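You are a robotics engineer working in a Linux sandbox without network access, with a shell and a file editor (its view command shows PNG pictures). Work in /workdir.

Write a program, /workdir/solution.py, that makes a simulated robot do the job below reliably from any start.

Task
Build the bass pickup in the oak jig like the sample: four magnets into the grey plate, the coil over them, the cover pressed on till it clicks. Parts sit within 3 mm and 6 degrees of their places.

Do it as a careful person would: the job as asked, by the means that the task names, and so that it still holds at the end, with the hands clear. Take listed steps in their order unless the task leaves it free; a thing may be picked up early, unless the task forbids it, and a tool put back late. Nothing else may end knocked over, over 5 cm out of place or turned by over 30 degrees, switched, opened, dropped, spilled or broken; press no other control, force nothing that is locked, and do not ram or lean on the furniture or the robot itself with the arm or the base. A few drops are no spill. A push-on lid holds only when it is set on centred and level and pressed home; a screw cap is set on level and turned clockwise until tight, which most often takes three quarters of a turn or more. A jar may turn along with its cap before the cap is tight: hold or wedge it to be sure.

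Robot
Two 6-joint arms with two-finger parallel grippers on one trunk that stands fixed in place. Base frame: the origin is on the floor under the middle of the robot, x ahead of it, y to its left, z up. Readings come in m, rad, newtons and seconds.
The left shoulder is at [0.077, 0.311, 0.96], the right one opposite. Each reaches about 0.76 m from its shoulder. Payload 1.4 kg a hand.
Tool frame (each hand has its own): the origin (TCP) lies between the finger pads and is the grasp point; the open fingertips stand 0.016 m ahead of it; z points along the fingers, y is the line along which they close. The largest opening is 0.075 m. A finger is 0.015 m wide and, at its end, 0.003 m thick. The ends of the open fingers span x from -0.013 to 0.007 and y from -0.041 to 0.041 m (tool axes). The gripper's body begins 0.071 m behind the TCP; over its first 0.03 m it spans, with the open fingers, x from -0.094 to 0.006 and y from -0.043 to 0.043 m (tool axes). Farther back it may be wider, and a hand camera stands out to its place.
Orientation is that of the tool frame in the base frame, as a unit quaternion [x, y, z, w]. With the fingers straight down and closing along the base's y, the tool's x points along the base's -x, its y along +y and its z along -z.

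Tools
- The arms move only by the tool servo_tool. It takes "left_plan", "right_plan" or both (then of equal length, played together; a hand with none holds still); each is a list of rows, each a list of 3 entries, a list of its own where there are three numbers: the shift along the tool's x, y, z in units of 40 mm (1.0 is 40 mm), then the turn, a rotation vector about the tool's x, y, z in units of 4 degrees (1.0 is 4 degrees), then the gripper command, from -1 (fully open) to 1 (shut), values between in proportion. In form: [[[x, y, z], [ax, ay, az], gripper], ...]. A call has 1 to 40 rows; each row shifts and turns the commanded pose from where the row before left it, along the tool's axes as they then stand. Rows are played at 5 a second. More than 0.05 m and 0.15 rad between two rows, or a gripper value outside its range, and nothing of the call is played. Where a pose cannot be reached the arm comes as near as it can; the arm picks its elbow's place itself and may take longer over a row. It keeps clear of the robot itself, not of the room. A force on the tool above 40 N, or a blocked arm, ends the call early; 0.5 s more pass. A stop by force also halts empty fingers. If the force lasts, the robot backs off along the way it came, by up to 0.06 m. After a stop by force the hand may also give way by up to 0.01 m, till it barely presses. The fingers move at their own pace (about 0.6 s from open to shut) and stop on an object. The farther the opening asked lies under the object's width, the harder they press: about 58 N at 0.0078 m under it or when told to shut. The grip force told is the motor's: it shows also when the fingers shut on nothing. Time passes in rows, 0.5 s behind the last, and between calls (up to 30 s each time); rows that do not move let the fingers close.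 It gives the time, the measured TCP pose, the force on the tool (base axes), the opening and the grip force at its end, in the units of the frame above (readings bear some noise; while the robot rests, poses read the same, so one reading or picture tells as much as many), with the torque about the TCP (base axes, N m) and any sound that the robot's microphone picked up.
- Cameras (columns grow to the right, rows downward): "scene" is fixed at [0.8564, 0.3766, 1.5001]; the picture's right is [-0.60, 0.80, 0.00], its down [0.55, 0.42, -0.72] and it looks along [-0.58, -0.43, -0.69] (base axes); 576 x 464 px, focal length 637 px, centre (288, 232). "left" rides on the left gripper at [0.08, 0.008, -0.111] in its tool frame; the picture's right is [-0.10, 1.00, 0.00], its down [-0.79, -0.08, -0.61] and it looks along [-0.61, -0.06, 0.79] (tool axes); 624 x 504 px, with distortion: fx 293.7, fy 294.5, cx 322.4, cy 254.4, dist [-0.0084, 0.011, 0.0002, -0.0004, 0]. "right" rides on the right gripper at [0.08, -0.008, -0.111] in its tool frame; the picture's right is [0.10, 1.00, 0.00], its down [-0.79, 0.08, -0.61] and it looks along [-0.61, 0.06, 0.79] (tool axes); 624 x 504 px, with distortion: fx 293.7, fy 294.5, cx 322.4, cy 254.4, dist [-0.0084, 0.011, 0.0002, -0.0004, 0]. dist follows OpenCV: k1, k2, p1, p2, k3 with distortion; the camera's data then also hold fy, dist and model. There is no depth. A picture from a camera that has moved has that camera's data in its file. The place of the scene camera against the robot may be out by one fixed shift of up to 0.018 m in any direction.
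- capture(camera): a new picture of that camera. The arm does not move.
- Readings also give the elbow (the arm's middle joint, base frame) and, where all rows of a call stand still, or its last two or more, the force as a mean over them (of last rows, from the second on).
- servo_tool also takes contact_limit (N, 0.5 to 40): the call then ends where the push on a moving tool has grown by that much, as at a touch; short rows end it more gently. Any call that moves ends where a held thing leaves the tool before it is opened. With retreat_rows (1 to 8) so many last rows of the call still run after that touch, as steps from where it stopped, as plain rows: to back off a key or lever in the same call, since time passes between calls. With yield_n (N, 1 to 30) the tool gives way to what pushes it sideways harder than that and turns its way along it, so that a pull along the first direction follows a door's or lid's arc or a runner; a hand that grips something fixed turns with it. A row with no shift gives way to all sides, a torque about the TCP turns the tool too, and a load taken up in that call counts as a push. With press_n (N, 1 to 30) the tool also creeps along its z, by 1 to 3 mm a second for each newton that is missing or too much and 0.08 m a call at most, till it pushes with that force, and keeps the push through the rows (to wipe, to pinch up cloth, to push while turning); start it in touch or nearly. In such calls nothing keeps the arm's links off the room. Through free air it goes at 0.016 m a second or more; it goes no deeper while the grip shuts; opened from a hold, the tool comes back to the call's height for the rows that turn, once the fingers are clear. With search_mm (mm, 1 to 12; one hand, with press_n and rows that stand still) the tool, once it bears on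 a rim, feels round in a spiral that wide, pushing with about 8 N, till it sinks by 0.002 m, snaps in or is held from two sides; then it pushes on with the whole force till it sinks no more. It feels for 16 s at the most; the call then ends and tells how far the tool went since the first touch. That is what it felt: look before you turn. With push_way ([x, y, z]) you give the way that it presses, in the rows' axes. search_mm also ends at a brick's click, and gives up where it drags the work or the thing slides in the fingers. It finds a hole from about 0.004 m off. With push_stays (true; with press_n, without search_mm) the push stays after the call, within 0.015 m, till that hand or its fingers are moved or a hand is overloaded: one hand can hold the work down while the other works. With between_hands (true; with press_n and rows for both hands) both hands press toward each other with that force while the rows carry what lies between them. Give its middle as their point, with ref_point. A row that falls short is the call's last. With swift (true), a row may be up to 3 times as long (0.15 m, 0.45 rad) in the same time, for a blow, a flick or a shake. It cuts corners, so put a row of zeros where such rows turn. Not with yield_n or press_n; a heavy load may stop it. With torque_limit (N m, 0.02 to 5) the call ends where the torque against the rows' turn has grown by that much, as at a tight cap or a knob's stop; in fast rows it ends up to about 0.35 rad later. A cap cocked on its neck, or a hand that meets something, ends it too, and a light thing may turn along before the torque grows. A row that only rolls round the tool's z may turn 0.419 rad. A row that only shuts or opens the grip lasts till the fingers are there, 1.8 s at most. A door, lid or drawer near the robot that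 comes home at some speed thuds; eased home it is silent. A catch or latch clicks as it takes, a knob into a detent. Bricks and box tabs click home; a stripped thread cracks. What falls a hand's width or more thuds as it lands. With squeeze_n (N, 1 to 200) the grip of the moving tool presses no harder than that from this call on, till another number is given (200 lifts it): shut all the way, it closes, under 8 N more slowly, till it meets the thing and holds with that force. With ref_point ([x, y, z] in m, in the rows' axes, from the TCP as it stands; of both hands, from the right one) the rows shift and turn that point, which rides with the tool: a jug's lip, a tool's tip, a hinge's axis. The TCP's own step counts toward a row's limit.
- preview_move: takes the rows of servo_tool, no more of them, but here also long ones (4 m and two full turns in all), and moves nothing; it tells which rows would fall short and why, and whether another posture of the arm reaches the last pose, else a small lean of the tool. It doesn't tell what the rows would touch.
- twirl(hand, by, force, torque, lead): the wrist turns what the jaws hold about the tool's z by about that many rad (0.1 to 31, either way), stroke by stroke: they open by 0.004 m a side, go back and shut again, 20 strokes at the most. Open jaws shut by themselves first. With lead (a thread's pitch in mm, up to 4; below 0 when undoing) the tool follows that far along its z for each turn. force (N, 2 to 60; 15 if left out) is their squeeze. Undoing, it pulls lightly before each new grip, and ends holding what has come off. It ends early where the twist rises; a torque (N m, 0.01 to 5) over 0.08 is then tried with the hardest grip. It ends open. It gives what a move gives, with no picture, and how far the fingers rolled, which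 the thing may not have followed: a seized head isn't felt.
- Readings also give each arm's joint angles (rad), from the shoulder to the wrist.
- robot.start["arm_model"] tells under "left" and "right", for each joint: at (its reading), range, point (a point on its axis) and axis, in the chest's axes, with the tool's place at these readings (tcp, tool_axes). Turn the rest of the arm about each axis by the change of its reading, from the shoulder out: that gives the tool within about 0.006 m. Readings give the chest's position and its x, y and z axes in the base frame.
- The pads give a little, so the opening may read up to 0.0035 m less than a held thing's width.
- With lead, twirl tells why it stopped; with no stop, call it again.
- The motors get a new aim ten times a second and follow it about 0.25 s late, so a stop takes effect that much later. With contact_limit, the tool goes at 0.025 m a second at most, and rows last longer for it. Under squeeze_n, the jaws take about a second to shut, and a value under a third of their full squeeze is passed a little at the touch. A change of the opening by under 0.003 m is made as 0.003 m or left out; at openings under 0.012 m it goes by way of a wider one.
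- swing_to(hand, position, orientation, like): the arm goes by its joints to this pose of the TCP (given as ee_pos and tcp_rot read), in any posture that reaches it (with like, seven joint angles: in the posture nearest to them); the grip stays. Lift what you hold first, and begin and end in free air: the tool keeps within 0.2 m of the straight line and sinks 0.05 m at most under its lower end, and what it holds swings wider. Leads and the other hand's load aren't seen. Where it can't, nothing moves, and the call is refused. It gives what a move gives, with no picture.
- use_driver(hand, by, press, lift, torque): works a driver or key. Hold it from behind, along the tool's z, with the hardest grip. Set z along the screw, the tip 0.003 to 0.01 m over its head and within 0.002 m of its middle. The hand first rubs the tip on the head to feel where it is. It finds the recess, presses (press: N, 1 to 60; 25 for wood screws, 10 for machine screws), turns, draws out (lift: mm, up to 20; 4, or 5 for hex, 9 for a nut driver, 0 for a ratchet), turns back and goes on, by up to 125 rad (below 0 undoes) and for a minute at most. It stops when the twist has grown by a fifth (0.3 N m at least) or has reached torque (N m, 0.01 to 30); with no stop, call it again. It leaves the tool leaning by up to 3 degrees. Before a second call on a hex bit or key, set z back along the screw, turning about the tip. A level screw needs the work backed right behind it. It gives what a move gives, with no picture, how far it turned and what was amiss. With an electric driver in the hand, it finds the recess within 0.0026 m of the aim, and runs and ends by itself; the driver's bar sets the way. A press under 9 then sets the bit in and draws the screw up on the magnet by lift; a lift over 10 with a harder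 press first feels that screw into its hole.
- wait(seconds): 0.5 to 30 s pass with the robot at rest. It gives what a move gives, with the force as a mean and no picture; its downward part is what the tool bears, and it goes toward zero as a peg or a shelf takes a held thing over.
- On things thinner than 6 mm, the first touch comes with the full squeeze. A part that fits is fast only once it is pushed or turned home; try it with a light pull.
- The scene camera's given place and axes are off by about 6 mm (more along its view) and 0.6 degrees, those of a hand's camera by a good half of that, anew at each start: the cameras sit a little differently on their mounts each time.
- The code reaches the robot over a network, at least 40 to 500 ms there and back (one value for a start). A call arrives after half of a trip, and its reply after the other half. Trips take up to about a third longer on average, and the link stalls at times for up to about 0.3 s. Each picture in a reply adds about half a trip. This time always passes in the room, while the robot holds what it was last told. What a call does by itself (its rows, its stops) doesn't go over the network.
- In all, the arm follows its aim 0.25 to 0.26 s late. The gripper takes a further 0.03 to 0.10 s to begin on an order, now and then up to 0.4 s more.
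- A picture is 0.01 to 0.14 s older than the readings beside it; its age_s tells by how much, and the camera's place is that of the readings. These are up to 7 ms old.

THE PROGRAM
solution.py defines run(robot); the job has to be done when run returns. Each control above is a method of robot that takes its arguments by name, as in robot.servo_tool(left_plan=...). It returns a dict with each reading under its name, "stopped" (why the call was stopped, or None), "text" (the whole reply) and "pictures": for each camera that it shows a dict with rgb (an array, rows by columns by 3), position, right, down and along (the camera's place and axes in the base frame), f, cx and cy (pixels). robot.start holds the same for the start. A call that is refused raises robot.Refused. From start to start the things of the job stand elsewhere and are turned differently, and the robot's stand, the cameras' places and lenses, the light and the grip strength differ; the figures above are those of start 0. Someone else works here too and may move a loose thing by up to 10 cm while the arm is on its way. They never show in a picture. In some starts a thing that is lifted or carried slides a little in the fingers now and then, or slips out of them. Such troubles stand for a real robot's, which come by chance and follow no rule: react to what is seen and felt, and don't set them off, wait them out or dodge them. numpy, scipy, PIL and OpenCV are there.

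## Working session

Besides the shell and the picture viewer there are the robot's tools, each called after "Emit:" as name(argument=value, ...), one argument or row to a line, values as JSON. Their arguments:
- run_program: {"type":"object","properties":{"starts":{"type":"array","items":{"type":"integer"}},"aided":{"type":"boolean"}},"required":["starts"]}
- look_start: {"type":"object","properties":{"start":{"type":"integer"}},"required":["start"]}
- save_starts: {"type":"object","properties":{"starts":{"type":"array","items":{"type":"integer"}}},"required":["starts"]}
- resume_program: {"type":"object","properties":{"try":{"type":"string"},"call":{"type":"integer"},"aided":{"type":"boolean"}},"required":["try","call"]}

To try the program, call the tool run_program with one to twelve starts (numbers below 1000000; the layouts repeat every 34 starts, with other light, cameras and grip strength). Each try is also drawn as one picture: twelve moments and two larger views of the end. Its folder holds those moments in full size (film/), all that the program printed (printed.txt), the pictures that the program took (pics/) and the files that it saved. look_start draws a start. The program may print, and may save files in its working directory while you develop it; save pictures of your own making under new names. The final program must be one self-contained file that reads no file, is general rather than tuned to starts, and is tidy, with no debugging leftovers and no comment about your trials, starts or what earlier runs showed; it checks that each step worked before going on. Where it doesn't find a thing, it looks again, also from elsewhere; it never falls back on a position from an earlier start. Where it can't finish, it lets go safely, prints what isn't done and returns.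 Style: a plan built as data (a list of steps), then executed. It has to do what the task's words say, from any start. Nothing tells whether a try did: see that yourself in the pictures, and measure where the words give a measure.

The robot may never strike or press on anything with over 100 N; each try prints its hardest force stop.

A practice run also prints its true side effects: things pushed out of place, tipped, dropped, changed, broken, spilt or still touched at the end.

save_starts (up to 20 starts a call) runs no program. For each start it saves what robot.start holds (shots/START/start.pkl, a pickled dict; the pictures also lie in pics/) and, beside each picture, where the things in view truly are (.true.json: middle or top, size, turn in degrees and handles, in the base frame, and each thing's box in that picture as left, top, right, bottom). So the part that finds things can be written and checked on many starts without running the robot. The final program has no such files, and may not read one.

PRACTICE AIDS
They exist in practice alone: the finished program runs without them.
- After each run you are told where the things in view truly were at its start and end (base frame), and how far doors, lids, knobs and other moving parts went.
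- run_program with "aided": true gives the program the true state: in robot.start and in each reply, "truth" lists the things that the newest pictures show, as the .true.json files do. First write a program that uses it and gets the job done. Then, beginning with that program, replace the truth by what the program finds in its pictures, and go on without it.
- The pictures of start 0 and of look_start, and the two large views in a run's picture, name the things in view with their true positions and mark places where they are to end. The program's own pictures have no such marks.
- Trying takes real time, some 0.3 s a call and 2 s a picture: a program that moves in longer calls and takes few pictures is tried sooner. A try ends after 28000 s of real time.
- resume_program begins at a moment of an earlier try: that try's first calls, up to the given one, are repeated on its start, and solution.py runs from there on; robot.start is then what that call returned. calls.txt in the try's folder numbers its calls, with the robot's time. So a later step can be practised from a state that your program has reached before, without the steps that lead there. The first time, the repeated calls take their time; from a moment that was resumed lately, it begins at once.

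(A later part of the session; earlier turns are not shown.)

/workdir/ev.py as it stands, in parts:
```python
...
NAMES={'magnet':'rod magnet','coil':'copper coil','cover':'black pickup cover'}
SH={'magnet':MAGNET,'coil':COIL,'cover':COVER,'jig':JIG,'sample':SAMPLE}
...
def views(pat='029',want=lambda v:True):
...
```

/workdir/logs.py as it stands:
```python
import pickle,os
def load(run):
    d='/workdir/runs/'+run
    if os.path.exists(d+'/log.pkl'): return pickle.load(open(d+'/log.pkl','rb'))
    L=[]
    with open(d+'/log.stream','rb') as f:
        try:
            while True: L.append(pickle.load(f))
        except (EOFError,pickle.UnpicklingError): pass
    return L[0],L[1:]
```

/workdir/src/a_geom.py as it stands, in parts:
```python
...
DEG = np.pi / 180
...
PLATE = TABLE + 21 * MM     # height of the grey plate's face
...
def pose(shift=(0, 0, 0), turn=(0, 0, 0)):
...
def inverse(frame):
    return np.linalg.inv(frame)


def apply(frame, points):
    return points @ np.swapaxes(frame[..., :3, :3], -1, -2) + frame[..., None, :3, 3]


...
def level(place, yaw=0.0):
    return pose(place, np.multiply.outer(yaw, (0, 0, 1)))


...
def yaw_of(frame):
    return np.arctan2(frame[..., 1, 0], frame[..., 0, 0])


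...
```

```bash
cd /workdir; cat src/b_vision.py
```

```text
# ---------------------------------------------------------------- shapes and pictures

GREY, BLUE, WARM, TINT = range(4)


@dataclass
class Edge:
    """A line of points where one of these colour channels steps; sign is that of the step along the normals, 0 for either."""
    points: np.ndarray
    normals: np.ndarray
    channels: list
    sign: int
    slant: tuple = (-99, 99)    # it shows to rays that cross it outward by so much for each unit that they fall


def rounded(length, width, radius, z=0.0, x=0.0, step=3 * MM):
    """Points and outward normals round a level rectangle with round corners."""
    points, normals = [], []
    half = np.array([length, width]) / 2 - radius
    for quarter, corner in enumerate(half * [[1, 1], [-1, 1], [-1, -1], [1, -1]]):
        count = max(4, int(2 * radius / step)) if radius > 3.5 * MM else 0
        for angle in (quarter + (np.arange(count) + 0.5) / max(count, 1)) * np.pi / 2:
            normals.append([np.cos(angle), np.sin(angle)])
            points.append(corner)
        normal = np.array([-np.sin(quarter * np.pi / 2), np.cos(quarter * np.pi / 2)])
        side = 2 * half[quarter % 2]
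        count = int(side / step)
        for run in (np.arange(count) + 0.5) / max(count, 1) * side:
            normals.append(normal)
            points.append(corner + run * np.array([-normal[1], normal[0]]))
    normals = np.pad(normals, ((0, 0), (0, 1)))
    return np.pad(points, ((0, 0), (0, 1))) + radius * normals + [x, 0, z], normals


def circles(diameter, places=(0,), heights=(0,), step=3 * MM):
    rings = [rounded(diameter, diameter, diameter / 2, z, x, step) for x in places for z in heights]
    return np.vstack([ring[0] for ring in rings]), np.vstack([ring[1] for ring in rings])


class Shape:
    """A kind of thing.  Its frame lies in the middle of its top, x along its length, z up."""

    def __init__(self, name, size, corner, proof, edges):
        self.name, self.size, self.corner = name, np.array(size), corner
        self.proof = proof      # the share of its outline that has to show where it is expected
        self.round = size[0] == size[1]
        counts = [len(edge.points) for edge in edges]
        self.points = np.vstack([edge.points for edge in edges])
        self.normals = np.vstack([edge.normals for edge in edges])
        self.edges = edges
        self.line = np.repeat(range(len(edges)), counts)
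        self.sign = np.repeat([edge.sign for edge in edges], counts)
        self.uses = np.repeat([np.isin(range(4), edge.channels) for edge in edges], counts, axis=0)
        self.slant = np.repeat([edge.slant for edge in edges], counts, axis=0).T
        self.shell = np.vstack([rounded(size[0], size[1], corner, z)[0] for z in (0, -size[2])])


JIG = Shape("jig", (130 * MM, 56 * MM, 21 * MM), 3 * MM, 0.62, [
    Edge(*circles(10.2 * MM, HOLES), [GREY], 1),
    Edge(*rounded(96 * MM, 34 * MM, 3 * MM), [BLUE], -1),
    Edge(*rounded(130 * MM, 56 * MM, 3 * MM, -7.3 * MM, step=4 * MM), [WARM], -1, (0, 0.9)),
    Edge(*rounded(130 * MM, 56 * MM, 3 * MM, -20.5 * MM, step=4 * MM), [WARM], -1, (-99, 0))])
SAMPLE = Shape("sample", (98 * MM, 38 * MM, 29 * MM), 3 * MM, 0.62, [
    Edge(*circles(9.2 * MM, HOLES), [GREY], -1)])
MAGNET = Shape("magnet", (9.5 * MM, 9.5 * MM, 21 * MM), 4.75 * MM, 0.5, [
    Edge(*circles(9.3 * MM, heights=[-0.7 * MM], step=1.5 * MM), [GREY, TINT], -1)])
COIL = Shape("coil", (85 * MM, 25 * MM, 12 * MM), 10 * MM, 0.62, [
    Edge(*rounded(85 * MM, 25 * MM, 10 * MM), [BLUE], -1),
    Edge(*rounded(68 * MM, 11 * MM, 4 * MM), [BLUE], 1)])
COVER = Shape("cover", (92 * MM, 31 * MM, 15.5 * MM), 4 * MM, 0.62, [
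    Edge(*circles(10.4 * MM, HOLES), [GREY], 1),
    Edge(*rounded(92 * MM, 31 * MM, 4 * MM, step=5 * MM), [GREY], 0, (0, 99)),
    Edge(*rounded(92 * MM, 31 * MM, 4 * MM, -15.5 * MM, step=5 * MM), [GREY], 0, (-99, 0))])
COVER_IN_JIG = Shape("cover", COVER.size, COVER.corner, 0.5, [
    Edge(*circles(11.2 * MM, HOLES), [GREY], 1),
    Edge(*rounded(92 * MM, 31 * MM, 4 * MM, step=4 * MM), [GREY, WARM], 1, (0, 99)),
    Edge(*rounded(92 * MM, 31 * MM, 4 * MM, -15.5 * MM, step=4 * MM), [GREY, WARM], 1, (-99, 0))])
COVER_PLAY = pose(np.array(list(itertools.product((0, -3, 3), (0, -2, 2), [0]))) * MM)     # where it may lie, from its seat

# Corners of one finger in the tool frame with the hand shut, and the lines that its camera sees of it.
FINGER = np.array([[6.15, 2.65, 15.86], [6.41, 7.43, -11.91], [6.85, 26.95, -59.9],
                   [4.81, 0.22, 16.39], [-8.83, -0.31, 11.37], [-44.02, 1.76, -28.8]]) * MM
FINGER_LINES = ((0, 1, 8), (1, 2, 16), (3, 0, 2), (4, 3, 3), (5, 4, 16))
FINGER_ROOT = np.array([[7, 0, -66], [7, 38, -66], [-60, 0, -60], [-60, 30, -60]]) * MM
PALM_ROW = 365              # below this row a hand camera sees only its own gripper


def fingers(opening):
    """The outline of both fingers as the camera on that hand sees it."""
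    points, normals = [], []
    for side, (a, b, count) in itertools.product((1, -1), FINGER_LINES):
        start, end = (FINGER[[a, b]] + [0, opening / 2, 0]) * [1, side, 1]
        share = np.linspace(0.12, 0.88, count) if count > 2 else np.array([0.4, 0.6])
        normal = side * np.cross(end - start, start - [0.08, 0, -0.111])
        points.append(start + np.outer(share, end - start))
        normals.append(np.tile(normal / np.linalg.norm(normal), (count, 1)))
    return Shape("fingers", (WIDE, WIDE / 2, WIDE), 0, 0.55, [Edge(np.vstack(points), np.vstack(normals), [BLUE], 1)])


@dataclass
class Sighting:
    """A shape fitted in a picture.  Moving it by a small motion m misfits by slope @ m + misfit."""
    pose: np.ndarray        # in the camera's frame
    slope: np.ndarray
    misfit: np.ndarray
    seen: float             # share of the outline that was in view
    found: float            # share of that which showed where it should


class Picture:
    """One camera picture with its lens.  All points are given in the camera's frame."""

    def __init__(self, data):
        self.rgb = data["rgb"]
        self.focal = np.array([data["f"], data.get("fy", data["f"])])
        self.centre = np.array([data["cx"], data["cy"]])
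        self.bend = np.array(data.get("dist", np.zeros(5)))
        axes = np.array([data["right"], data["down"], data["along"]]).T
        self.told = pose(data["position"], Rotation.from_matrix(axes).as_rotvec())
        self.blocked = np.zeros(self.rgb.shape[:2], np.uint8)

    @property
    @functools.lru_cache(maxsize=3)
    def channels(self):
        red, green, blue = cv2.split(self.rgb.astype(np.float32))
        return np.dstack([(red + green + blue) / 3, blue, red - blue, 100 * (red + 20) / (blue + 20)])

    def project(self, points):
        depth = np.maximum(points[..., 2], 0.01)
        x, y = points[..., 0] / depth, points[..., 1] / depth
        k1, k2, p1, p2, k3 = self.bend
        r2 = np.minimum(x * x + y * y, 4)
        gain = 1 + r2 * (k1 + r2 * (k2 + r2 * k3))
        return np.stack([x * gain + 2 * p1 * x * y + p2 * (r2 + 2 * x * x),
                         y * gain + 2 * p2 * x * y + p1 * (r2 + 2 * y * y)], -1) * self.focal + self.centre

    @staticmethod
    def sample(image, pixels, outside=0, blend=cv2.INTER_LINEAR):
        flat = pixels.reshape(-1, pixels.shape[-2], 2).astype(np.float32)
        return cv2.remap(image, flat, None, blend, borderValue=outside).reshape(pixels.shape[:-1] + image.shape[2:])

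    def hidden(self, solids, margin=2):
        """A mask of what is blocked anyway and of what these convex solids cover."""
        mask = np.zeros_like(self.blocked)
        for solid in solids:
            cv2.fillConvexPoly(mask, cv2.convexHull(np.round(self.project(solid)).astype(np.int32)), 1)
        mask[:2] = mask[-2:] = mask[:, :2] = mask[:, -2:] = 1
        return self.blocked | cv2.dilate(mask, cv2.getStructuringElement(cv2.MORPH_ELLIPSE, (2 * margin + 1,) * 2))

    def outline(self, shape, frame, mask):
        """Pixels and pixel normals of a shape's edge points, which of them face the camera and which are in view."""
        points = apply(frame, shape.points)
        normals = shape.normals @ frame[:3, :3].T
        along = np.cross(points if shape.name == "fingers" else frame[:3, 2], normals)
        pixels = self.project(points)
        run = self.project(points + 1e-4 * along) - pixels
        across = run[:, ::-1] * [1, -1] / np.maximum(np.linalg.norm(run, axis=1, keepdims=True), 1e-12)
        across *= np.sign(np.sum((self.project(points + 1e-4 * normals) - pixels) * across, 1, keepdims=True))
        slant = np.sum(points * normals, 1) / np.maximum(np.abs(points @ frame[:3, 2]), 0.01)
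        facing = (slant > shape.slant[0]) & (slant < shape.slant[1])
        return pixels, across, facing, facing & (self.sample(mask, pixels, 1, cv2.INTER_NEAREST) == 0)

    def steps(self, shape, pixels, across, reach):
        """How far along each normal the expected step lies, and its height."""
        run = np.arange(-reach - 1.5, reach + 1.51, 0.5)
        strip = (pixels[:, None] + run[:, None] * across[:, None]
                 + np.multiply.outer([-1, 0, 1], across[:, None, ::-1] * [1, -1]))
        profile = self.sample(self.channels, strip, 0, cv2.INTER_CUBIC).mean(0)
        rise = (profile[:, 4:] + profile[:, 3:-1] - profile[:, 1:-3] - profile[:, :-4]) / 3
        sign = shape.sign[:, None, None]
        rise = np.where(sign == 0, np.abs(rise), sign * rise)
        rise = np.where(shape.uses[:, None], rise, -np.inf).max(-1)
        peak = (rise[:, 1:-1] >= rise[:, :-2]) & (rise[:, 1:-1] >= rise[:, 2:])
        best = (rise[:, 1:-1] * peak * np.exp(-0.5 * (run[3:-3] / reach) ** 2)).argmax(1)
        rows = np.arange(len(best))
        before, top, after = (rise[rows, best + i] for i in range(3))
        offset = run[best + 3] + 0.5 * np.clip(0.5 * (before - after) / np.minimum(before - 2 * top + after, -1e-6), -1, 1)
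        return offset, top * peak[rows, best]

    def fit(self, shape, frame, doubt, mask, reach=4.0, faint=4.0):
        """Fits a shape's outline, starting from a pose that is good to about `doubt` (a six-vector)."""
        lines = np.eye(shape.line.max() + 1)[shape.line]
        nudges = motion(1e-5 * np.eye(6))
        start, widths = frame, np.zeros(lines.shape[1])
        for span in np.geomspace(reach, 1.5, 4):
            pixels, across, facing, visible = self.outline(shape, frame, mask)
            offset, height = self.steps(shape, pixels, across, np.ceil(span))
            used = visible & (height > faint)
            if used.sum() < 6:
                return Sighting(start, np.zeros((6, 6)), np.zeros(6), visible.sum() / facing.sum(), 0.0)
            moved = self.project(apply(frame @ nudges, shape.points))
            slope = np.c_[np.sum((moved - pixels) * across, -1).T / 1e-5, lines][used]
            firm = 1 / np.r_[doubt, np.full(len(widths), 0.4)]
            strayed = np.r_[as_six(inverse(start) @ frame), 0 * widths]
            change = np.r_[np.zeros(6), widths]
            for scale in span * np.array([1, 0.5, 0.3, 0.2, 0.2]):
                weight = 1 / np.hypot(1, (slope @ change - offset[used]) / scale) / max(0.45, span / 3)
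                change = np.linalg.lstsq(np.vstack([slope * weight[:, None], np.diag(firm)]),
                                         np.r_[offset[used] * weight, -strayed * firm], rcond=None)[0]
            frame, widths = frame @ motion(change[:6]), change[6:]
        misfit = slope @ change - offset[used]
        system = np.vstack([np.c_[slope[:, 6:], slope[:, :6], misfit] * weight[:, None],
                            np.c_[np.diag(firm[6:]), np.zeros((len(widths), 6)), widths * firm[6:]]])
        reduced = np.linalg.qr(system, mode="r")[len(widths):len(widths) + 6, len(widths):]
        return Sighting(frame, reduced[:, :6], reduced[:, 6], visible.sum() / facing.sum(),
                        np.sum(np.abs(misfit) < 0.6) / visible.sum())

    def shades(self, frame, *radii):
        """The brightness on rings round the origin of a frame."""
        return self.sample(self.channels, self.project(apply(frame, np.multiply.outer(radii, circles(10 * MM)[1]))))[..., GREY]

    def bright_disc(self, frame):
        """Whether an evenly bright spot lies here on an evenly darker ground, as a magnet's end does on the bench."""
        inner, outer = self.shades(frame, 1 * MM, 2.5 * MM), self.shades(frame, 7.5 * MM, 10 * MM)
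        step = np.median(inner) - np.median(outer)
        return step > 0.2 * np.median(outer) and np.percentile(inner, 10) - np.percentile(outer, 90) > 0.65 * step

    def search(self, shape, frame, half, yaws, mask, scales=(1.0,), cell=1.25 * MM):
        """Slides a shape's top outline over the plane of `frame`; gives (score, pose, scale), best first."""
        pad = int(0.6 * shape.size[0] / cell) + 3
        xs, ys = (np.arange(-n, n + 1) * cell for n in np.round(np.array(half) / cell).astype(int) + pad)
        pixels = self.project(apply(frame, np.stack(np.broadcast_arrays(xs, ys[:, None], 0.0), -1)))
        free = 1 - self.sample(mask, pixels, 1, cv2.INTER_NEAREST).astype(np.float32)
        if not free.any():
            return []
        top = np.flatnonzero((shape.points[:, 2] > -1 * MM) & (shape.sign != 0))
        plan = self.sample(self.channels, pixels)
        bearings = np.arange(16, dtype=np.float32)[:, None, None] * np.float32(np.pi / 8)
        fits = {}
        for channel in np.flatnonzero(shape.uses[top].any(0)):
            flat = cv2.GaussianBlur(np.log(plan[..., channel] + 20), (0, 0), 0.8)
            dx, dy = cv2.Sobel(flat, -1, 1, 0) / 8, cv2.Sobel(flat, -1, 0, 1) / 8
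            size = np.hypot(dx, dy)
            cosine = (dx * np.cos(bearings) + dy * np.sin(bearings)) / (size + 1e-6)
            fits[channel] = cosine * cosine * cosine * (size / (size + 0.025) * free)
        slopes = {line: np.max([fits[channel] for channel in shape.edges[line].channels], 0) for line in set(shape.line[top])}
        best = np.zeros((len(ys) - 2 * pad, len(xs) - 2 * pad), np.float32)
        choice = np.zeros(best.shape, int)
        options = list(itertools.product(yaws, scales))
        for index, (yaw, scale) in enumerate(options):
            turn = level((0, 0, 0), yaw)
            cells = np.round(apply(turn, shape.points[top])[:, :2] * scale / cell).astype(int) + pad
            normals = apply(turn, shape.normals[top]) * shape.sign[top, None]
            ways = np.round(np.arctan2(normals[:, 1], normals[:, 0]) * 8 / np.pi).astype(int) % 16
            total, count = np.zeros_like(best), np.zeros_like(best)
            for (column, row), way, line in zip(cells, ways, shape.line[top]):
                window = np.s_[row:row + best.shape[0], column:column + best.shape[1]]
                total += slopes[line][way][window]
                count += free[window]
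            total /= np.maximum(count, 0.7 * len(top))
            choice[total > best] = index
            best = np.maximum(best, total)
        peaks = np.argwhere((best > 0.25) & (best == cv2.dilate(best, np.ones((9, 9)))))
        found = [(best[row, column], frame @ level((xs[column + pad], ys[row + pad], 0), options[choice[row, column]][0]),
                  options[choice[row, column]][1]) for row, column in peaks]
        return sorted(found, key=lambda entry: -entry[0])
```

```bash
cd /workdir; cat src/c_world.py; sed -n 60,148p src/a_geom.py
```

```text
# ---------------------------------------------------------------- what is known of the arms and the parts

class Calibration:
    """How the true pose of one hand follows from its joint readings."""

    # Joint zeros, sag of the three lifting joints, play in the joints, the arm's foot, the tool's seat.
    ZERO, SAG, PLAY, FOOT, SEAT = np.s_[0:6], np.s_[6:9], np.s_[9:15], np.s_[15:21], np.s_[21:27]
    USUAL = np.r_[np.zeros(6), -0.015, -0.06, -0.08, np.array([2.8, 1.1, 0, 0, 1.6, 0]) * 1e-3, np.zeros(12)]
    DOUBT = np.r_[[0.04] * 6, 0.02, 0.035, 0.05, [0.001] * 6, [0.004] * 3, [2 * MM] * 3, [0.005] * 3, [1.5 * MM] * 3]

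    def __init__(self, chain, mount):
        self.chain = chain
        self.mount = mount      # the camera in the tool frame
        self.errors = self.USUAL.copy()

    def levers(self, joints):
        """How much the wrist rises for a turn of each lifting joint."""
        tool, slope = self.chain.jacobian(joints)
        moves = adjoint(pose((0.043, 0, 0.13))) @ slope
        return (tool[..., None, 2, :3] @ moves[..., 3:, 1:4])[..., 0, :]

    def bent(self, joints, pull):
        change = self.errors[self.ZERO] + self.errors[self.PLAY] * pull + 0 * joints
        change[..., 1:4] += self.errors[self.SAG] * self.levers(joints)
        return change

    def foot(self):
        origin = pose(self.chain.points[0])
        return origin @ motion(self.errors[self.FOOT]) @ inverse(origin)

    def tool(self, joints, pull=0.0):
        return self.foot() @ self.chain.forward(joints + self.bent(joints, pull)) @ motion(self.errors[self.SEAT])

    def slope(self, joints, pull):
        """The tool's motion in its own axes for a change of each error."""
        tool, turns = self.chain.jacobian(joints + self.bent(joints, pull))
        return np.concatenate([turns, turns[..., 1:4] * self.levers(joints)[..., None, :], turns * pull[..., None, :],
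                               adjoint(inverse(tool) @ pose(self.chain.points[0])), np.eye(6) + 0 * turns], -1)

    def joints(self, tool, near=None, pull=0.0):
        """The readings at which the tool truly has this pose; NaN where it is out of reach."""
        true = self.chain.solve(inverse(self.foot()) @ tool @ inverse(motion(self.errors[self.SEAT])), near)
        known = np.nan_to_num(true)
        return true - self.bent(known - self.bent(known, pull), pull)


class Thing:
    """Something that rests level on the bench."""

    def __init__(self, shape, frame):
        self.shape = shape
        self.place = np.array([yaw_of(frame), frame[0, 3], frame[1, 3]])
        self.top = frame[2, 3]

    @property
    def pose(self):
        return level((*self.place[1:], self.top), self.place[0])


class View:
    """A picture of a hand camera, the readings at that time, and the things measured in it."""

    def __init__(self, picture, calibration, joints, pull, loose=1.0):
        self.picture, self.calibration, self.joints, self.pull = picture, calibration, joints, pull
        self.stray = np.zeros(6)    # what the calibration does not explain of this one pose
        self.doubt = loose * np.array([0.0015] * 3 + [0.4 * MM] * 3)
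        self.sightings = {}
        self.hints = {}             # by shape, what a search of the whole picture gave

    @property
    def tool(self):
        return self.calibration.tool(self.joints, self.pull) @ motion(self.stray)

    @property
    def camera(self):
        return self.tool @ self.calibration.mount


class World:
    """Adjusts the calibrations and the places of the things to all views at once."""

    FIRST, LATEST = 12, 36      # how many of the first and of the latest views are kept
    ALIKE = 6                   # and how many from one posture

    def __init__(self):
        self.views = []
        self.cost = 0.0

    def adjust(self, rounds=3):
        views = [view for view in self.views if view.sightings]
        arms = list(dict.fromkeys(view.calibration for view in views))
        things = list(dict.fromkeys(thing for view in views for thing in view.sightings))
        blocks = ([(arm, arm.errors, arm.USUAL, arm.DOUBT) for arm in arms]
                  + [(thing, thing.place, thing.place.copy(), [0.01 if thing.shape.round else 1, 1, 1]) for thing in things]
                  + [(view, view.stray, 0, view.doubt) for view in views])
        ends = np.cumsum([0] + [len(block[1]) for block in blocks])
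        span = {block[0]: np.arange(a, b) for block, a, b in zip(blocks, ends, ends[1:])}
        firm = 1 / np.concatenate([block[3] for block in blocks] or [[]])
        for _ in range(rounds if views else 0):
            strayed = np.concatenate([values - usual for _, values, usual, _ in blocks]) * firm
            matrix, pressure, cost = np.diag(firm ** 2), strayed * firm, strayed @ strayed
            for arm in arms:
                own = [view for view in views if view.calibration is arm]
                joints, pull, stray = (np.array(part) for part in zip(*((v.joints, v.pull, v.stray) for v in own)))
                tools, slopes = arm.tool(joints, pull) @ motion(stray), arm.slope(joints, pull)
                index, seen, sights = zip(*((i, *entry) for i, v in enumerate(own) for entry in v.sightings.items()))
                places = np.array([(*thing.place, thing.top) for thing in seen])
                in_tool = inverse(tools[list(index)]) @ level(places[:, 1:], places[:, 0])
                misses = as_six(inverse(arm.mount @ np.array([sight.pose for sight in sights])) @ in_tool)
                for i, thing, sight, miss, by_tool, frame in zip(index, seen, sights, misses, -adjoint(inverse(in_tool)),
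                                                                 level((0, 0, 0), -places[:, 0])):
                    rows = sight.slope @ np.c_[by_tool @ slopes[i], adjoint(frame)[:, 2:5], by_tool]
                    misfit = sight.slope @ miss + sight.misfit
                    columns = np.r_[span[arm], span[thing], span[own[i]]]
                    matrix[np.ix_(columns, columns)] += rows.T @ rows
                    pressure[columns] += rows.T @ misfit
                    cost += misfit @ misfit
            step = -np.linalg.solve(matrix, pressure)
            self.cost = cost + step @ pressure
            for owner, values, _, _ in blocks:
                values += step[span[owner]]
            if np.abs(step).max() < 0.002:
                break

    def accept(self, view, thing, sighting, limit=40.0):
        """Takes a sighting in, unless it is a weak one that contradicts the others."""
        if view not in self.views:
            self.views.append(view)
            later = self.views[self.FIRST:]
            alike = [other for other in later if other.calibration is view.calibration and np.abs(other.joints - view.joints).max() < 0.07]
            if len(alike) > self.ALIKE or len(later) > self.LATEST:
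                self.views.remove((alike if len(alike) > self.ALIKE else later)[0])
                self.adjust()
        before, place, doubt = self.cost, thing.place.copy(), view.doubt
        earlier = {other: other.sightings[thing] for other in self.views if thing in other.sightings}
        anchored = any(other.shape is JIG for other in view.sightings)
        vague = sighting.slope * [0.02, 0.006, 0.002, 0.1 * MM, 0.1 * MM, 0.5 * MM]     # the shapes are not exact
        soften = np.linalg.inv(np.linalg.cholesky(np.eye(6) + vague @ vague.T))
        view.sightings[thing] = replace(sighting, slope=soften @ sighting.slope, misfit=soften @ sighting.misfit)
        self.adjust(5)
        if self.cost > before + limit and (sighting.found > 0.85 or sighting.found * sighting.seen > 0.6):
            say('       contradiction', thing.shape.name, anchored, round(self.cost - before))  # DEV
            if anchored:        # the part has been nudged
                for other in earlier:
                    del other.sightings[thing]
            else:               # the arm has strayed more than usual
                view.doubt = 4 * doubt
            self.adjust(5)
        if self.cost < before + limit:
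            return True
        del view.sightings[thing]
        for other, old in earlier.items():
            other.sightings[thing] = old
        view.stray[:], thing.place[:], view.doubt, self.cost = 0, place, doubt, before
        self.adjust(5)
        return False



def skew(vector):
    return np.cross(np.eye(3), vector[..., None, :])


def adjoint(frame):
    """Carries a small motion from the axes of a frame into those of its parent."""
    out = np.zeros(frame.shape[:-2] + (6, 6))
    out[..., :3, :3] = out[..., 3:, 3:] = frame[..., :3, :3]
    out[..., 3:, :3] = skew(frame[..., :3, 3]) @ frame[..., :3, :3]
    return out


def level(place, yaw=0.0):
    return pose(place, np.multiply.outer(yaw, (0, 0, 1)))


def raised(frame, height):
    return pose(np.multiply.outer(height, (0, 0, 1))) @ frame


def yaw_of(frame):
    return np.arctan2(frame[..., 1, 0], frame[..., 0, 0])


def pointing_down(lean=0.0, tilt=0.0):
    """Tool axes over a level thing: leaning about the closing line (camera on top), tilted across it."""
    return (pose(turn=np.multiply.outer(tilt, (1, 0, 0))) @ np.diag([-1.0, 1, -1, 1])
            @ pose(turn=np.multiply.outer(lean, (0, 1, 0))))


class Chain:
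    """The nominal kinematics of one arm."""

    USED = [0, 1, 3, 4, 5, 6]

    def __init__(self, model, origin):
        self.zero = np.array(model["at"])[self.USED]
        self.low, self.high = np.array(model["range"])[self.USED].T
        axes = np.array(model["axis"])[self.USED]
        axes /= np.linalg.norm(axes, axis=1, keepdims=True)
        self.points = np.array(model["point"])[self.USED] + origin
        self.screws = np.c_[axes, np.cross(self.points, axes)]
        self.spins = np.zeros((6, 4, 4))
        self.spins[:, :3, :3], self.spins[:, :3, 3] = skew(axes), self.screws[:, 3:]
        self.tool = pose(np.array(model["tcp"]) + origin,
                         Rotation.from_matrix(np.array(model["tool_axes"]).T).as_rotvec())

    def links(self, joints):
        """How each link has moved from where the model gives it."""
        angle = (joints - self.zero)[..., None, None]
        own = np.eye(4) + np.sin(angle) * self.spins + (1 - np.cos(angle)) * (self.spins @ self.spins)
        return np.stack(list(itertools.accumulate(np.moveaxis(own, -3, 0), np.matmul)), -3)

    def forward(self, joints):
        return self.links(joints)[..., -1, :, :] @ self.tool

    def jacobian(self, joints):
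        """The tool's pose, and its motion in its own axes for a turn of each joint."""
        links = self.links(joints)
        tool = links[..., -1, :, :] @ self.tool
        columns = adjoint(inverse(tool)[..., None, :, :] @ links) @ self.screws[..., None]
        return tool, np.swapaxes(columns[..., 0], -1, -2)

    def solve(self, target, joints=None):
        """Joint angles for a pose, elbow up; NaN where it is out of reach."""
        if joints is None:
            wrist = apply(target, np.array([[-0.043, 0, -0.13]]))[..., 0, :2] - self.points[0, :2]
            bearing = np.arctan2(wrist[..., 1], wrist[..., 0])
            roll = (bearing - np.arctan2(-target[..., 0, 1], target[..., 1, 1]) + np.pi) % (2 * np.pi) - np.pi
            sense = np.sign(self.screws[0, 2])      # the arms mirror each other
            joints = np.stack(np.broadcast_arrays(sense * bearing, 0.8, 1.5, 0.9, np.pi / 2, sense * roll), -1)
        for _ in range(25):
            tool, slope = self.jacobian(joints)
            miss = as_six(inverse(tool) @ target)
            if np.abs(miss).max() < 1e-6:
                break
            back = np.swapaxes(slope, -1, -2)
            step = np.linalg.solve(back @ slope + 1e-6 * np.eye(6), back @ miss[..., None])[..., 0]
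            joints = joints + step / np.maximum(1, np.abs(step).max(-1, keepdims=True) / 0.4)
        return np.where(np.abs(miss).max(-1, keepdims=True) < 1e-4, joints, np.nan)

    def room(self, joints, elbow=0.62):
        """How far the worst joint is from its end; a nearly straight elbow counts as an end."""
        low = np.maximum(self.low, [-9, -9, elbow, -9, 0.5, -9])
        high = np.minimum(self.high, [9, 9, 9, 9, 2.64, 9])
        return np.nan_to_num(np.minimum(joints - low, high - joints).min(-1), nan=-1.0)
```

```bash
cd /workdir; cat > t36.py <<'E'
import sys, numpy as np
from logs import load
st,L=load(sys.argv[1])
a,b=int(sys.argv[2]),int(sys.argv[3])
last=None
for i,x in enumerate(L):
    r=x[2]
    if x[0]=='capture' and isinstance(r,dict) and a<=i+1<=b:
        T={t['name']:t for t in r.get('truth',[]) if t['name'] in('copper coil','black pickup cover','grey bobbin plate') and t['centre'][2]>0.81}
        if 'black pickup cover' in T and T['black pickup cover']['centre'][2]<float(sys.argv[4]):
            print(i+1,' | '.join('%s %s y%.1f t%.1f'%(k.split()[-1],np.round(np.array(t['centre'])*1000,1).tolist(),t['yaw'],t['tilt']) for k,t in sorted(T.items())))
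E
python3 t36.py 036_start275 296 459 0.8435; python3 t36.py 036_start245 330 551 0.8435; python3 - <<'E'
from logs import load
st,L=load('036_start275')
for t in st['truth']: 
    if t['name'] in('copper coil','black pickup cover','grey bobbin plate','rod magnet'): print(t)
E
```

```text
309 cover [535.0, -47.0, 841.0] y-89.0 t0.0 | coil [536.0, -49.0, 827.0] y-91.0 t1.0 | plate [535.0, -50.0, 817.0] y-90.0 t0.0
337 cover [536.0, -48.0, 841.0] y-89.0 t0.0 | coil [536.0, -49.0, 827.0] y-91.0 t1.0 | plate [535.0, -50.0, 817.0] y-90.0 t0.0
363 cover [536.0, -46.0, 842.0] y-89.0 t1.0 | coil [536.0, -49.0, 827.0] y-91.0 t0.0 | plate [535.0, -50.0, 817.0] y-90.0 t0.0
384 cover [534.0, -49.0, 842.0] y-88.0 t0.0 | coil [536.0, -49.0, 827.0] y-91.0 t0.0 | plate [535.0, -50.0, 817.0] y-90.0 t0.0
402 cover [534.0, -47.0, 841.0] y-88.0 t0.0 | coil [537.0, -48.0, 828.0] y-91.0 t2.0 | plate [535.0, -50.0, 817.0] y-90.0 t0.0
417 cover [536.0, -47.0, 841.0] y-89.0 t0.0 | coil [537.0, -48.0, 827.0] y-91.0 t1.0 | plate [535.0, -50.0, 817.0] y-90.0 t0.0
446 cover [537.0, -44.0, 841.0] y-88.0 t1.0 | coil [537.0, -48.0, 827.0] y-90.0 t0.0 | plate [535.0, -50.0, 817.0] y-90.0 t0.0
457 cover [534.0, -50.0, 842.0] y-88.0 t0.0 | coil [537.0, -48.0, 827.0] y-90.0 t0.0 | plate [535.0, -50.0, 817.0] y-90.0 t0.0
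348 cover [534.0, -51.0, 841.0] y89.0 t4.0 | coil [535.0, -48.0, 827.0] y89.0 t0.0 | plate [535.0, -50.0, 817.0] y-90.0 t0.0
366 cover [533.0, -50.0, 840.0] y89.0 t4.0 | coil [535.0, -48.0, 827.0] y89.0 t0.0 | plate [535.0, -50.0, 817.0] y-90.0 t0.0
391 cover [531.0, -49.0, 842.0] y89.0 t4.0 | coil [534.0, -48.0, 827.0] y89.0 t0.0 | plate [535.0, -50.0, 817.0] y-90.0 t0.0
397 cover [533.0, -49.0, 843.0] y89.0 t4.0 | coil [534.0, -48.0, 827.0] y89.0 t0.0 | plate [535.0, -50.0, 817.0] y-90.0 t0.0
416 cover [536.0, -50.0, 843.0] y89.0 t5.0 | coil [534.0, -48.0, 827.0] y89.0 t0.0 | plate [535.0, -50.0, 817.0] y-90.0 t0.0
434 cover [534.0, -51.0, 841.0] y89.0 t4.0 | coil [534.0, -49.0, 827.0] y89.0 t0.0 | plate [535.0, -50.0, 817.0] y-90.0 t0.0
439 cover [531.0, -50.0, 841.0] y89.0 t4.0 | coil [534.0, -49.0, 827.0] y89.0 t0.0 | plate [535.0, -50.0, 817.0] y-90.0 t0.0
464 cover [534.0, -51.0, 831.0] y89.0 t5.0 | coil [533.0, -50.0, 828.0] y89.0 t5.0 | plate [535.0, -51.0, 819.0] y-90.0 t5.0
488 cover [534.0, -51.0, 831.0] y89.0 t5.0 | coil [533.0, -50.0, 828.0] y89.0 t5.0 | plate [535.0, -51.0, 819.0] y-90.0 t5.0
505 cover [530.0, -50.0, 843.0] y89.0 t4.0 | coil [534.0, -50.0, 827.0] y89.0 t0.0 | plate [535.0, -51.0, 817.0] y-90.0 t0.0
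506 cover [530.0, -50.0, 843.0] y89.0 t4.0 | coil [534.0, -50.0, 827.0] y89.0 t0.0 | plate [535.0, -51.0, 817.0] y-90.0 t0.0
531 cover [534.0, -48.0, 842.0] y89.0 t4.0 | coil [534.0, -52.0, 827.0] y91.0 t0.0 | plate [535.0, -51.0, 817.0] y-90.0 t0.0
549 cover [534.0, -49.0, 843.0] y89.0 t5.0 | coil [534.0, -52.0, 827.0] y91.0 t0.0 | plate [535.0, -51.0, 817.0] y-90.0 t0.0
{'name': 'copper coil', 'centre': [0.566, 0.171, 0.806], 'size': [0.085, 0.025, 0.012], 'yaw': 83.0, 'tilt': 0, 'foot_top_z': [0.8, 0.812]}
{'name': 'rod magnet', 'centre': [0.419, 0.13, 0.81], 'size': [0.01, 0.01, 0.021], 'yaw': -180.0, 'tilt': 0, 'foot_top_z': [0.8, 0.821]}
{'name': 'rod magnet', 'centre': [0.372, 0.097, 0.81], 'size': [0.01, 0.01, 0.021], 'yaw': 40.0, 'tilt': 0, 'foot_top_z': [0.8, 0.821]}
{'name': 'rod magnet', 'centre': [0.409, -0.002, 0.81], 'size': [0.01, 0.01, 0.021], 'yaw': 165.0, 'tilt': 0, 'foot_top_z': [0.8, 0.821]}
{'name': 'rod magnet', 'centre': [0.443, -0.241, 0.81], 'size': [0.01, 0.01, 0.021], 'yaw': -58.0, 'tilt': 0, 'foot_top_z': [0.8, 0.821]}
{'name': 'black pickup cover', 'centre': [0.442, -0.045, 0.808], 'size': [0.092, 0.031, 0.016], 'yaw': -172.0, 'tilt': 0, 'foot_top_z': [0.8, 0.815]}
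{'name': 'grey bobbin plate', 'centre': [0.535, -0.05, 0.817], 'size': [0.096, 0.034, 0.007], 'yaw': -90.0, 'tilt': 0, 'foot_top_z': [0.814, 0.821]}
```

```bash
cd /workdir; cat t33.py; cat t34.py; cat ev.py; cat dump.py
```

```text
from ev import *
tiles=[];seen=set()
for v,p,truth in views('03[45]',lambda v:v['load'] and v['load'][0]=='cover' and v['caller']=='aim_at'):
    lean=round(np.arcsin(inverse(v['load'][1])[2,0])/DEG/5)*5
    if (v['run'],lean) in seen or len(tiles)>=12: continue
    seen.add((v['run'],lean))
    fr=inverse(v['mount'])@v['load'][1]
    px,ac,fa,vis=p.outline(COVER_IN_JIG,fr,p.hidden([]))
    c=p.project(fr[None,:3,3])[0].astype(int);l,t=c[0]-90,max(0,c[1]-135)
    im=cv2.resize(np.ascontiguousarray(p.rgb[t:t+180,l:l+180]),None,fx=2,fy=2,interpolation=cv2.INTER_CUBIC)
    for q in px[vis]: cv2.circle(im,tuple(((q-[l,t]+.5)*2-.5).round().astype(int).tolist()),0,(0,255,0),-1)
    cv2.putText(im,'%s %d lean %d'%(v['run'][-3:],v['i'],lean),(4,16),0,.5,(255,0,0),1);tiles.append(im)
tiles+=[tiles[0]*0]*(-len(tiles)%4)
cv2.imwrite('view/a.png',np.vstack([np.hstack(tiles[k:k+4]) for k in range(0,len(tiles),4)])[...,::-1])
from ev import *
import sys
def want(v): return v['caller']=='look_at' and not v['load'] and v['jig'] is not None and len(v['fitted'])>=5
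rows=[]
for v,p,truth in views('03[345]',want):
    c=[t for t in truth if t['name']=='black pickup cover' and t['centre'][2]>0.825]
    if not c or not v['anchored']: continue
    mags=np.array([v['fitted'][k][:3,3] for k in range(4)])
    seat=level((*mags.mean(0)[:2],PLATE+COVER.size[2]+PROUD),yaw_of(v['jig']))
    fr=inverse(v['camera'])@seat;mask=p.hidden([]);doubt=np.array([0.015]*3+[2*MM]*3)
    fits=[p.fit(COVER_IN_JIG,s,doubt,mask) for s in fr@COVER_PLAY]
    fits.sort(key=lambda f:-f.found)
    def rel(f):
        w=v['camera']@f.pose;ray=w[:3,3]-v['camera'][:3,3];q=w[:3,3]+ray*(seat[2,3]-w[2,3])/ray[2]
        return (apply(inverse(v['jig']),q[None])[0,:2]*1000).round(1)
    pl=np.array(c[0]['centre'][:2]);pl=(pl-np.round((pl-[.035,0])/.05)*.05-[.035,0])*1000
    print(v['run'][-3:],v['i'],'true',[round(pl[1]),round(-pl[0])],round(c[0]['centre'][2]*1000),'mag',(apply(inverse(v['jig']),mags.mean(0)[None])[0,:2]*1000).round(1),' '.join('%.2f%s'%(f.found,rel(f)) for f in fits[:7:3]))
import pickle,glob,numpy as np
src=''.join(open(f).read() for f in sorted(glob.glob('/workdir/src/[a-g]_*.py')))
exec(compile(src,'src','exec'));say=lambda *a:None
np.set_printoptions(precision=2,suppress=True,linewidth=200)
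NAMES={'magnet':'rod magnet','coil':'copper coil','cover':'black pickup cover'}
SH={'magnet':MAGNET,'coil':COIL,'cover':COVER,'jig':JIG,'sample':SAMPLE}
class Blk:
    def __init__(s,v): s.opening=v['opening'];s.calibration=type('C',(),{'mount':v['mount']})
def views(pat='029',want=lambda v:True):
    for d in sorted(glob.glob('/workdir/runs/%s*/views.pkl'%pat)):
        V=pickle.load(open(d,'rb'));from logs import load;st,L=load(d.split('/')[-2])
        for v in V:
            if not want(v): continue
            r=L[v['i']-1][2];p=Picture(r['pictures'][v['hand']]);Arm.block(Blk(v),p)
            v['run']=d.split('/')[-2];yield v,p,r.get('truth',[])
        del L
import sys,pickle,os,time
# dump.py RUN solution : replays a run and stores the state at every observe()
run=sys.argv[1];sys.path.insert(0,'/workdir');from logs import load;st,L=load(run)
class End(BaseException): pass
class Fake:
    class Refused(Exception): pass
    start=st;i=0
    def __getattr__(s,name):
        def call(**kw):
            if s.i>=len(L): raise End('log ends')
            n,k,r=L[s.i];s.i+=1
            if n!=name: raise End(f'diverged at {s.i}: {n} vs {name}')
            if isinstance(r,str): raise s.Refused(r)
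            return r
        return call
os.makedirs('/tmp/dmp%d'%os.getpid(),exist_ok=True);SOL=os.path.abspath(sys.argv[2]);os.chdir('/tmp/dmp%d'%os.getpid())
G={'__name__':'sol'};exec(compile(open(SOL).read(),'sol','exec'),G);G['say']=lambda *a:None
F=Fake();out=[];_o=G['Lookout'].observe
def observe(s,arm,*a,**k):
    v=_o(s,arm,*a,**k)
    out.append(dict(i=F.i,hand=arm.hand,camera=v.camera,tool=v.tool,mount=arm.calibration.mount.copy(),opening=arm.opening,jig=s.jig and s.jig.pose,anchored=s.jig in v.sightings,
      things=[(t.shape.name,t.pose) for t in s.things],fitted={k:t.pose for k,t in s.fitted.items()},caller=sys._getframe(1).f_code.co_name,
      load=arm.load and (arm.load.shape.name,arm.load.seat.copy(),None)))
    return v
G['Lookout'].observe=observe
try: G['_run'](G['Tap'](F))
except End as e: print(e)
pickle.dump(out,open(f'/workdir/runs/{run}/views.pkl','wb'));print(run,len(out))
```

```bash
cd /workdir; for s in 244 245 246 247 248 249 275 277; do echo 036_start$s; done | xargs -P2 -I{} sh -c 'python3 dump.py {} old/sol_036.py 2>&1 | tail -1'; ls runs/*/views.pkl | wc -l; ls runs/*/views.pkl | cut -d/ -f2 | tr '\n' ' '
```

```text
036_start244 118
036_start245 162
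036_start246 89
036_start247 97
036_start249 79
036_start248 98
036_start277 104
036_start275 139
46
029_start136 029_start139 029_start141 029_start146 029_start156 029_start157 029_start159 029_start166 031_start206 031_start208 031_start211 031_start212 031_start215 031_start216 031_start217 031_start219 032_start210 032_start213 032_start215 032_start218 032_start220 032_start222 033_start221 033_start222 033_start226 034_start223 034_start228 034_start229 034_start231 034_start232 034_start237 035_start230 035_start238 035_start239 035_start240 035_start241 035_start242 035_start243 036_start244 036_start245 036_start246 036_start247 036_start248 036_start249 036_start275 036_start277 
```

```bash
cd /workdir; cat > t37.py <<'E'
from ev import *
import sys
from logs import load
for d in sorted(glob.glob('/workdir/runs/%s*/views.pkl'%sys.argv[1])):
    run=d.split('/')[-2];V=pickle.load(open(d,'rb'));st,L=load(run)
    J=[t for x in L if isinstance(x[2],dict) for t in x[2].get('truth',[]) if 'jig' in t['name']]
    if not J: continue
    J=J[0];out={}
    for v in V:
        if not v['load'] or v['load'][0]=='magnet' or v['jig'] is None: continue
        T=[t for t in L[v['i']-1][2].get('truth',[]) if t['name']==NAMES[v['load'][0]]]
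        if not T: continue
        T=T[0];b=inverse(v['jig'])@v['tool']@v['load'][1]
        if np.linalg.norm(b[:2,3])>0.01: continue
        b=b@pose((0,0,-SH[v['load'][0]].size[2]/2))
        jf=level((*J['centre'][:2],PLATE),J['yaw']%180*DEG);t=apply(inverse(jf),np.array([T['centre']]))[0]
        dy=((T['yaw']-J['yaw'])-yaw_of(b)/DEG+90)%180-90
        lean=round(np.arcsin(inverse(v['load'][1])[2,0])/DEG/5)*5
        s=np.sign(np.cos(yaw_of(b)))
        e=(t-b[:3,3])*1000
        out.setdefault((v['load'][0],v['hand'][0],lean),[]).append([dy,s*e[0],s*e[1],e[2]])
    print(run[-3:],' | '.join('%s %s %3d n%-2d yaw %4.1f xyz %4.1f %4.1f %4.1f'%(*k,len(a),*np.mean(a,0)) for k,a in out.items()))
    del L
E
python3 t37.py '03[1-6]'
```

```text
(no output)
```

```bash
cd /workdir; python3 - <<'E'
from logs import load
st,L=load('036_start275')
print({t['name'] for x in L if isinstance(x[2],dict) for t in x[2].get('truth',[])})
print([t for t in st['truth'] if t['name'] not in('copper coil','black pickup cover','grey bobbin plate','rod magnet')])
E
```

```text
{'control plate tone knob', 'sanding block', 'mahogany offcut', 'black ink pad', 'open wax tin', 'ink pad lid', 'mounted sample pickup', 'grey bobbin plate', 'white index card', 'rubber stamp', 'maple finish sample', 'yellow foam wax applicator', 'control plate volume knob', 'copper coil', 'cream spare pickup', 'black pickup cover', 'rod magnet', 'dull control plate'}
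[{'name': 'mounted sample pickup', 'centre': [0.53, -0.2, 0.814], 'size': [0.104, 0.066, 0.029], 'yaw': -90.0, 'tilt': 0, 'foot_top_z': [0.8, 0.829]}, {'name': 'ink pad lid', 'centre': [0.635, -0.115, 0.814], 'handles': [[0.595, -0.115, 0.814]], 'moves': 'turns', 'axis': [0.0, 1.0, 0.0], 'pivot': [0.672, -0.115, 0.809], 'now': -0.0, 'shut_open': [0.0, 115.0]}, {'name': 'black ink pad', 'centre': [0.637, -0.115, 0.806], 'size': [0.108, 0.074, 0.012], 'yaw': -90.0, 'tilt': 0, 'foot_top_z': [0.8, 0.812]}, {'name': 'rubber stamp', 'centre': [0.65, -0.01, 0.839], 'size': [0.062, 0.032, 0.078], 'yaw': -90.0, 'tilt': 0, 'foot_top_z': [0.8, 0.878], 'handles': [[0.65, -0.01, 0.861]]}]
```

```bash
cd /workdir; sed -i "s/if 'jig' in t\['name'\]\]/if t['name']=='grey bobbin plate']/" t37.py; python3 t37.py '03[1-6]'
```

```text
206 coil r  30 n6  yaw  0.1 xyz  0.9  0.5  0.5 | cover r -40 n5  yaw -0.6 xyz  0.3 -0.5 -0.5
208 coil l -25 n6  yaw -0.2 xyz -0.3 -0.0 -0.2 | cover r   0 n9  yaw  0.0 xyz  0.1 -0.1  0.1
211 coil r -35 n5  yaw  0.1 xyz  1.0 -0.2 -0.1 | cover r -35 n6  yaw -0.0 xyz  0.8 -0.1 -1.3
212 coil r -40 n4  yaw  0.0 xyz  0.3 -0.1 -0.1 | cover r -40 n4  yaw  0.2 xyz  0.5 -0.2  0.7
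215 coil r   0 n6  yaw  0.1 xyz  1.0 -0.6 -0.3 | cover r   0 n6  yaw -0.2 xyz -0.4 -0.1 -0.6
216 coil r  15 n5  yaw  0.2 xyz -1.0  0.7  0.1 | cover r -40 n6  yaw -0.3 xyz -0.3 -0.7 -1.4
217 coil r -10 n4  yaw -0.2 xyz -0.4 -0.6 -0.1 | cover r -10 n3  yaw  0.3 xyz  0.5 -0.2 -0.0
219 coil l   5 n4  yaw -0.1 xyz -1.1 -0.4 -1.4 | cover l -40 n7  yaw  0.3 xyz -0.2  0.3  0.5
210 coil l  25 n4  yaw -0.1 xyz  0.5 -0.5 -0.4 | cover l  15 n4  yaw  0.2 xyz  0.0  0.1 -0.6
213 coil r -40 n7  yaw -0.1 xyz  0.2 -0.5 -0.5 | cover r -40 n5  yaw -0.0 xyz  0.7  0.0 -0.1
215 coil r   0 n6  yaw -0.1 xyz -0.6 -0.8 -1.0 | cover r   0 n4  yaw  0.1 xyz -0.1 -0.1 -0.5
218 coil r -25 n6  yaw -0.1 xyz -0.1  0.0 -0.1 | cover r   5 n24 yaw -0.2 xyz  2.2  0.0 -2.2
220 coil r  -5 n5  yaw  0.1 xyz  0.1 -0.4 -0.3 | cover r -25 n5  yaw  0.3 xyz  0.7 -0.2  1.6
222 coil r  30 n8  yaw -0.3 xyz  0.8  0.2  0.2 | cover r  35 n3  yaw -0.4 xyz -2.0 -0.2 -0.4
221 coil l -10 n36 yaw  0.0 xyz  0.2 -0.2 -1.0 | cover l -20 n4  yaw -0.3 xyz  0.4 -0.2 -0.6
222 coil r  30 n13 yaw -0.1 xyz  0.7  0.5 -1.6 | cover r  30 n9  yaw  0.2 xyz  0.1 -0.2  0.2
226 coil r -25 n5  yaw -0.1 xyz  0.2 -0.1 -0.6 | cover r  10 n3  yaw  0.0 xyz -1.2 -0.4  0.7
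223 coil r -35 n17 yaw  0.2 xyz  1.6 -0.1  0.3 | cover r -15 n4  yaw  0.1 xyz  0.6 -0.1 -0.2
228 coil r  30 n7  yaw -0.1 xyz  1.5  0.2 -1.9 | cover r  25 n5  yaw -0.2 xyz -1.4  0.5  0.6
229 coil l -20 n4  yaw  0.4 xyz  1.4 -0.3 -1.1 | cover l   0 n4  yaw  0.4 xyz -0.6 -0.4 -0.1
231 coil l -15 n8  yaw  0.1 xyz -0.9 -0.1  0.6 | cover l -15 n4  yaw -0.2 xyz  0.2 -0.2  0.2
232 coil r -10 n7  yaw  0.2 xyz  0.5 -0.0  0.2 | cover r   5 n3  yaw -0.2 xyz -1.1  0.5  0.2
237 coil r  -5 n3  yaw  0.5 xyz -0.0 -0.1 -0.4 | cover r -20 n3  yaw -0.2 xyz  0.8 -0.1 -0.0
230 coil l  30 n17 yaw -0.1 xyz  1.1  0.1 -0.4 | cover l -30 n9  yaw -0.1 xyz  0.1 -0.1  0.6
238 coil r -40 n12 yaw -0.3 xyz  0.1  0.3 -0.4 | cover l -40 n24 yaw -0.3 xyz  0.3  0.4 -0.9
239 coil r   0 n10 yaw  0.0 xyz -0.8  0.4 -0.6 | cover r   0 n6  yaw -0.2 xyz -0.1  0.1 -0.2
240 coil l -40 n17 yaw  0.1 xyz  3.1  0.3 -0.9 | cover l -40 n4  yaw -0.4 xyz  0.8 -0.1 -0.7 | cover r -40 n9  yaw  0.0 xyz  1.4  0.7 -0.7
241 coil r  30 n4  yaw  0.2 xyz -0.4 -0.0 -1.2 | cover r -40 n12 yaw -0.0 xyz  1.5  0.1  0.4 | cover r  30 n3  yaw -0.0 xyz  1.4  0.2  0.6
242 coil l -20 n12 yaw -0.3 xyz  0.1  0.2 -0.0 | cover r   0 n3  yaw -0.3 xyz  0.7 -0.0 -3.6
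243 coil r   5 n4  yaw -0.0 xyz  0.3  0.2 -0.8 | cover r -20 n16 yaw  0.0 xyz  1.0  0.1  0.4 | cover r  15 n4  yaw -0.0 xyz -0.5 -0.3  1.2 | cover r  -5 n7  yaw -0.0 xyz  1.6 -0.2  0.8
244 coil l  25 n7  yaw -0.1 xyz -1.1 -0.6 -0.7 | cover l  30 n7  yaw -0.1 xyz -0.8  0.2 -0.3
245 coil r -35 n5  yaw  0.0 xyz  1.2  0.3 -0.6 | cover l -40 n51 yaw -0.1 xyz  0.6 -0.6 -0.3 | cover r -25 n7  yaw  0.0 xyz -0.6  0.4  0.2
246 coil r -40 n7  yaw  0.0 xyz  0.7 -0.4  0.1 | cover r -40 n6  yaw -0.0 xyz  0.5 -0.2  0.3
247 coil l -35 n5  yaw  0.5 xyz  0.1 -0.1 -0.2 | cover l -35 n4  yaw -0.1 xyz -0.3 -0.2 -0.5
248 coil r  30 n6  yaw -0.1 xyz  1.3  0.2  0.0 | cover r -40 n4  yaw -0.1 xyz  0.5 -0.1 -0.1
249 coil r   0 n5  yaw  0.0 xyz -0.7  0.4  0.5 | cover r   0 n6  yaw -0.0 xyz  0.5  0.4 -0.1
275 coil r -40 n6  yaw -0.0 xyz  0.4 -0.1 -0.1 | cover r -40 n36 yaw -0.1 xyz  1.6 -0.1  0.5 | cover r -35 n7  yaw  0.0 xyz  0.6 -0.3 -0.8
277 coil r   5 n4  yaw  0.2 xyz -0.1  0.1  0.0 | cover r -20 n4  yaw  0.1 xyz  0.9  0.0  0.2
```

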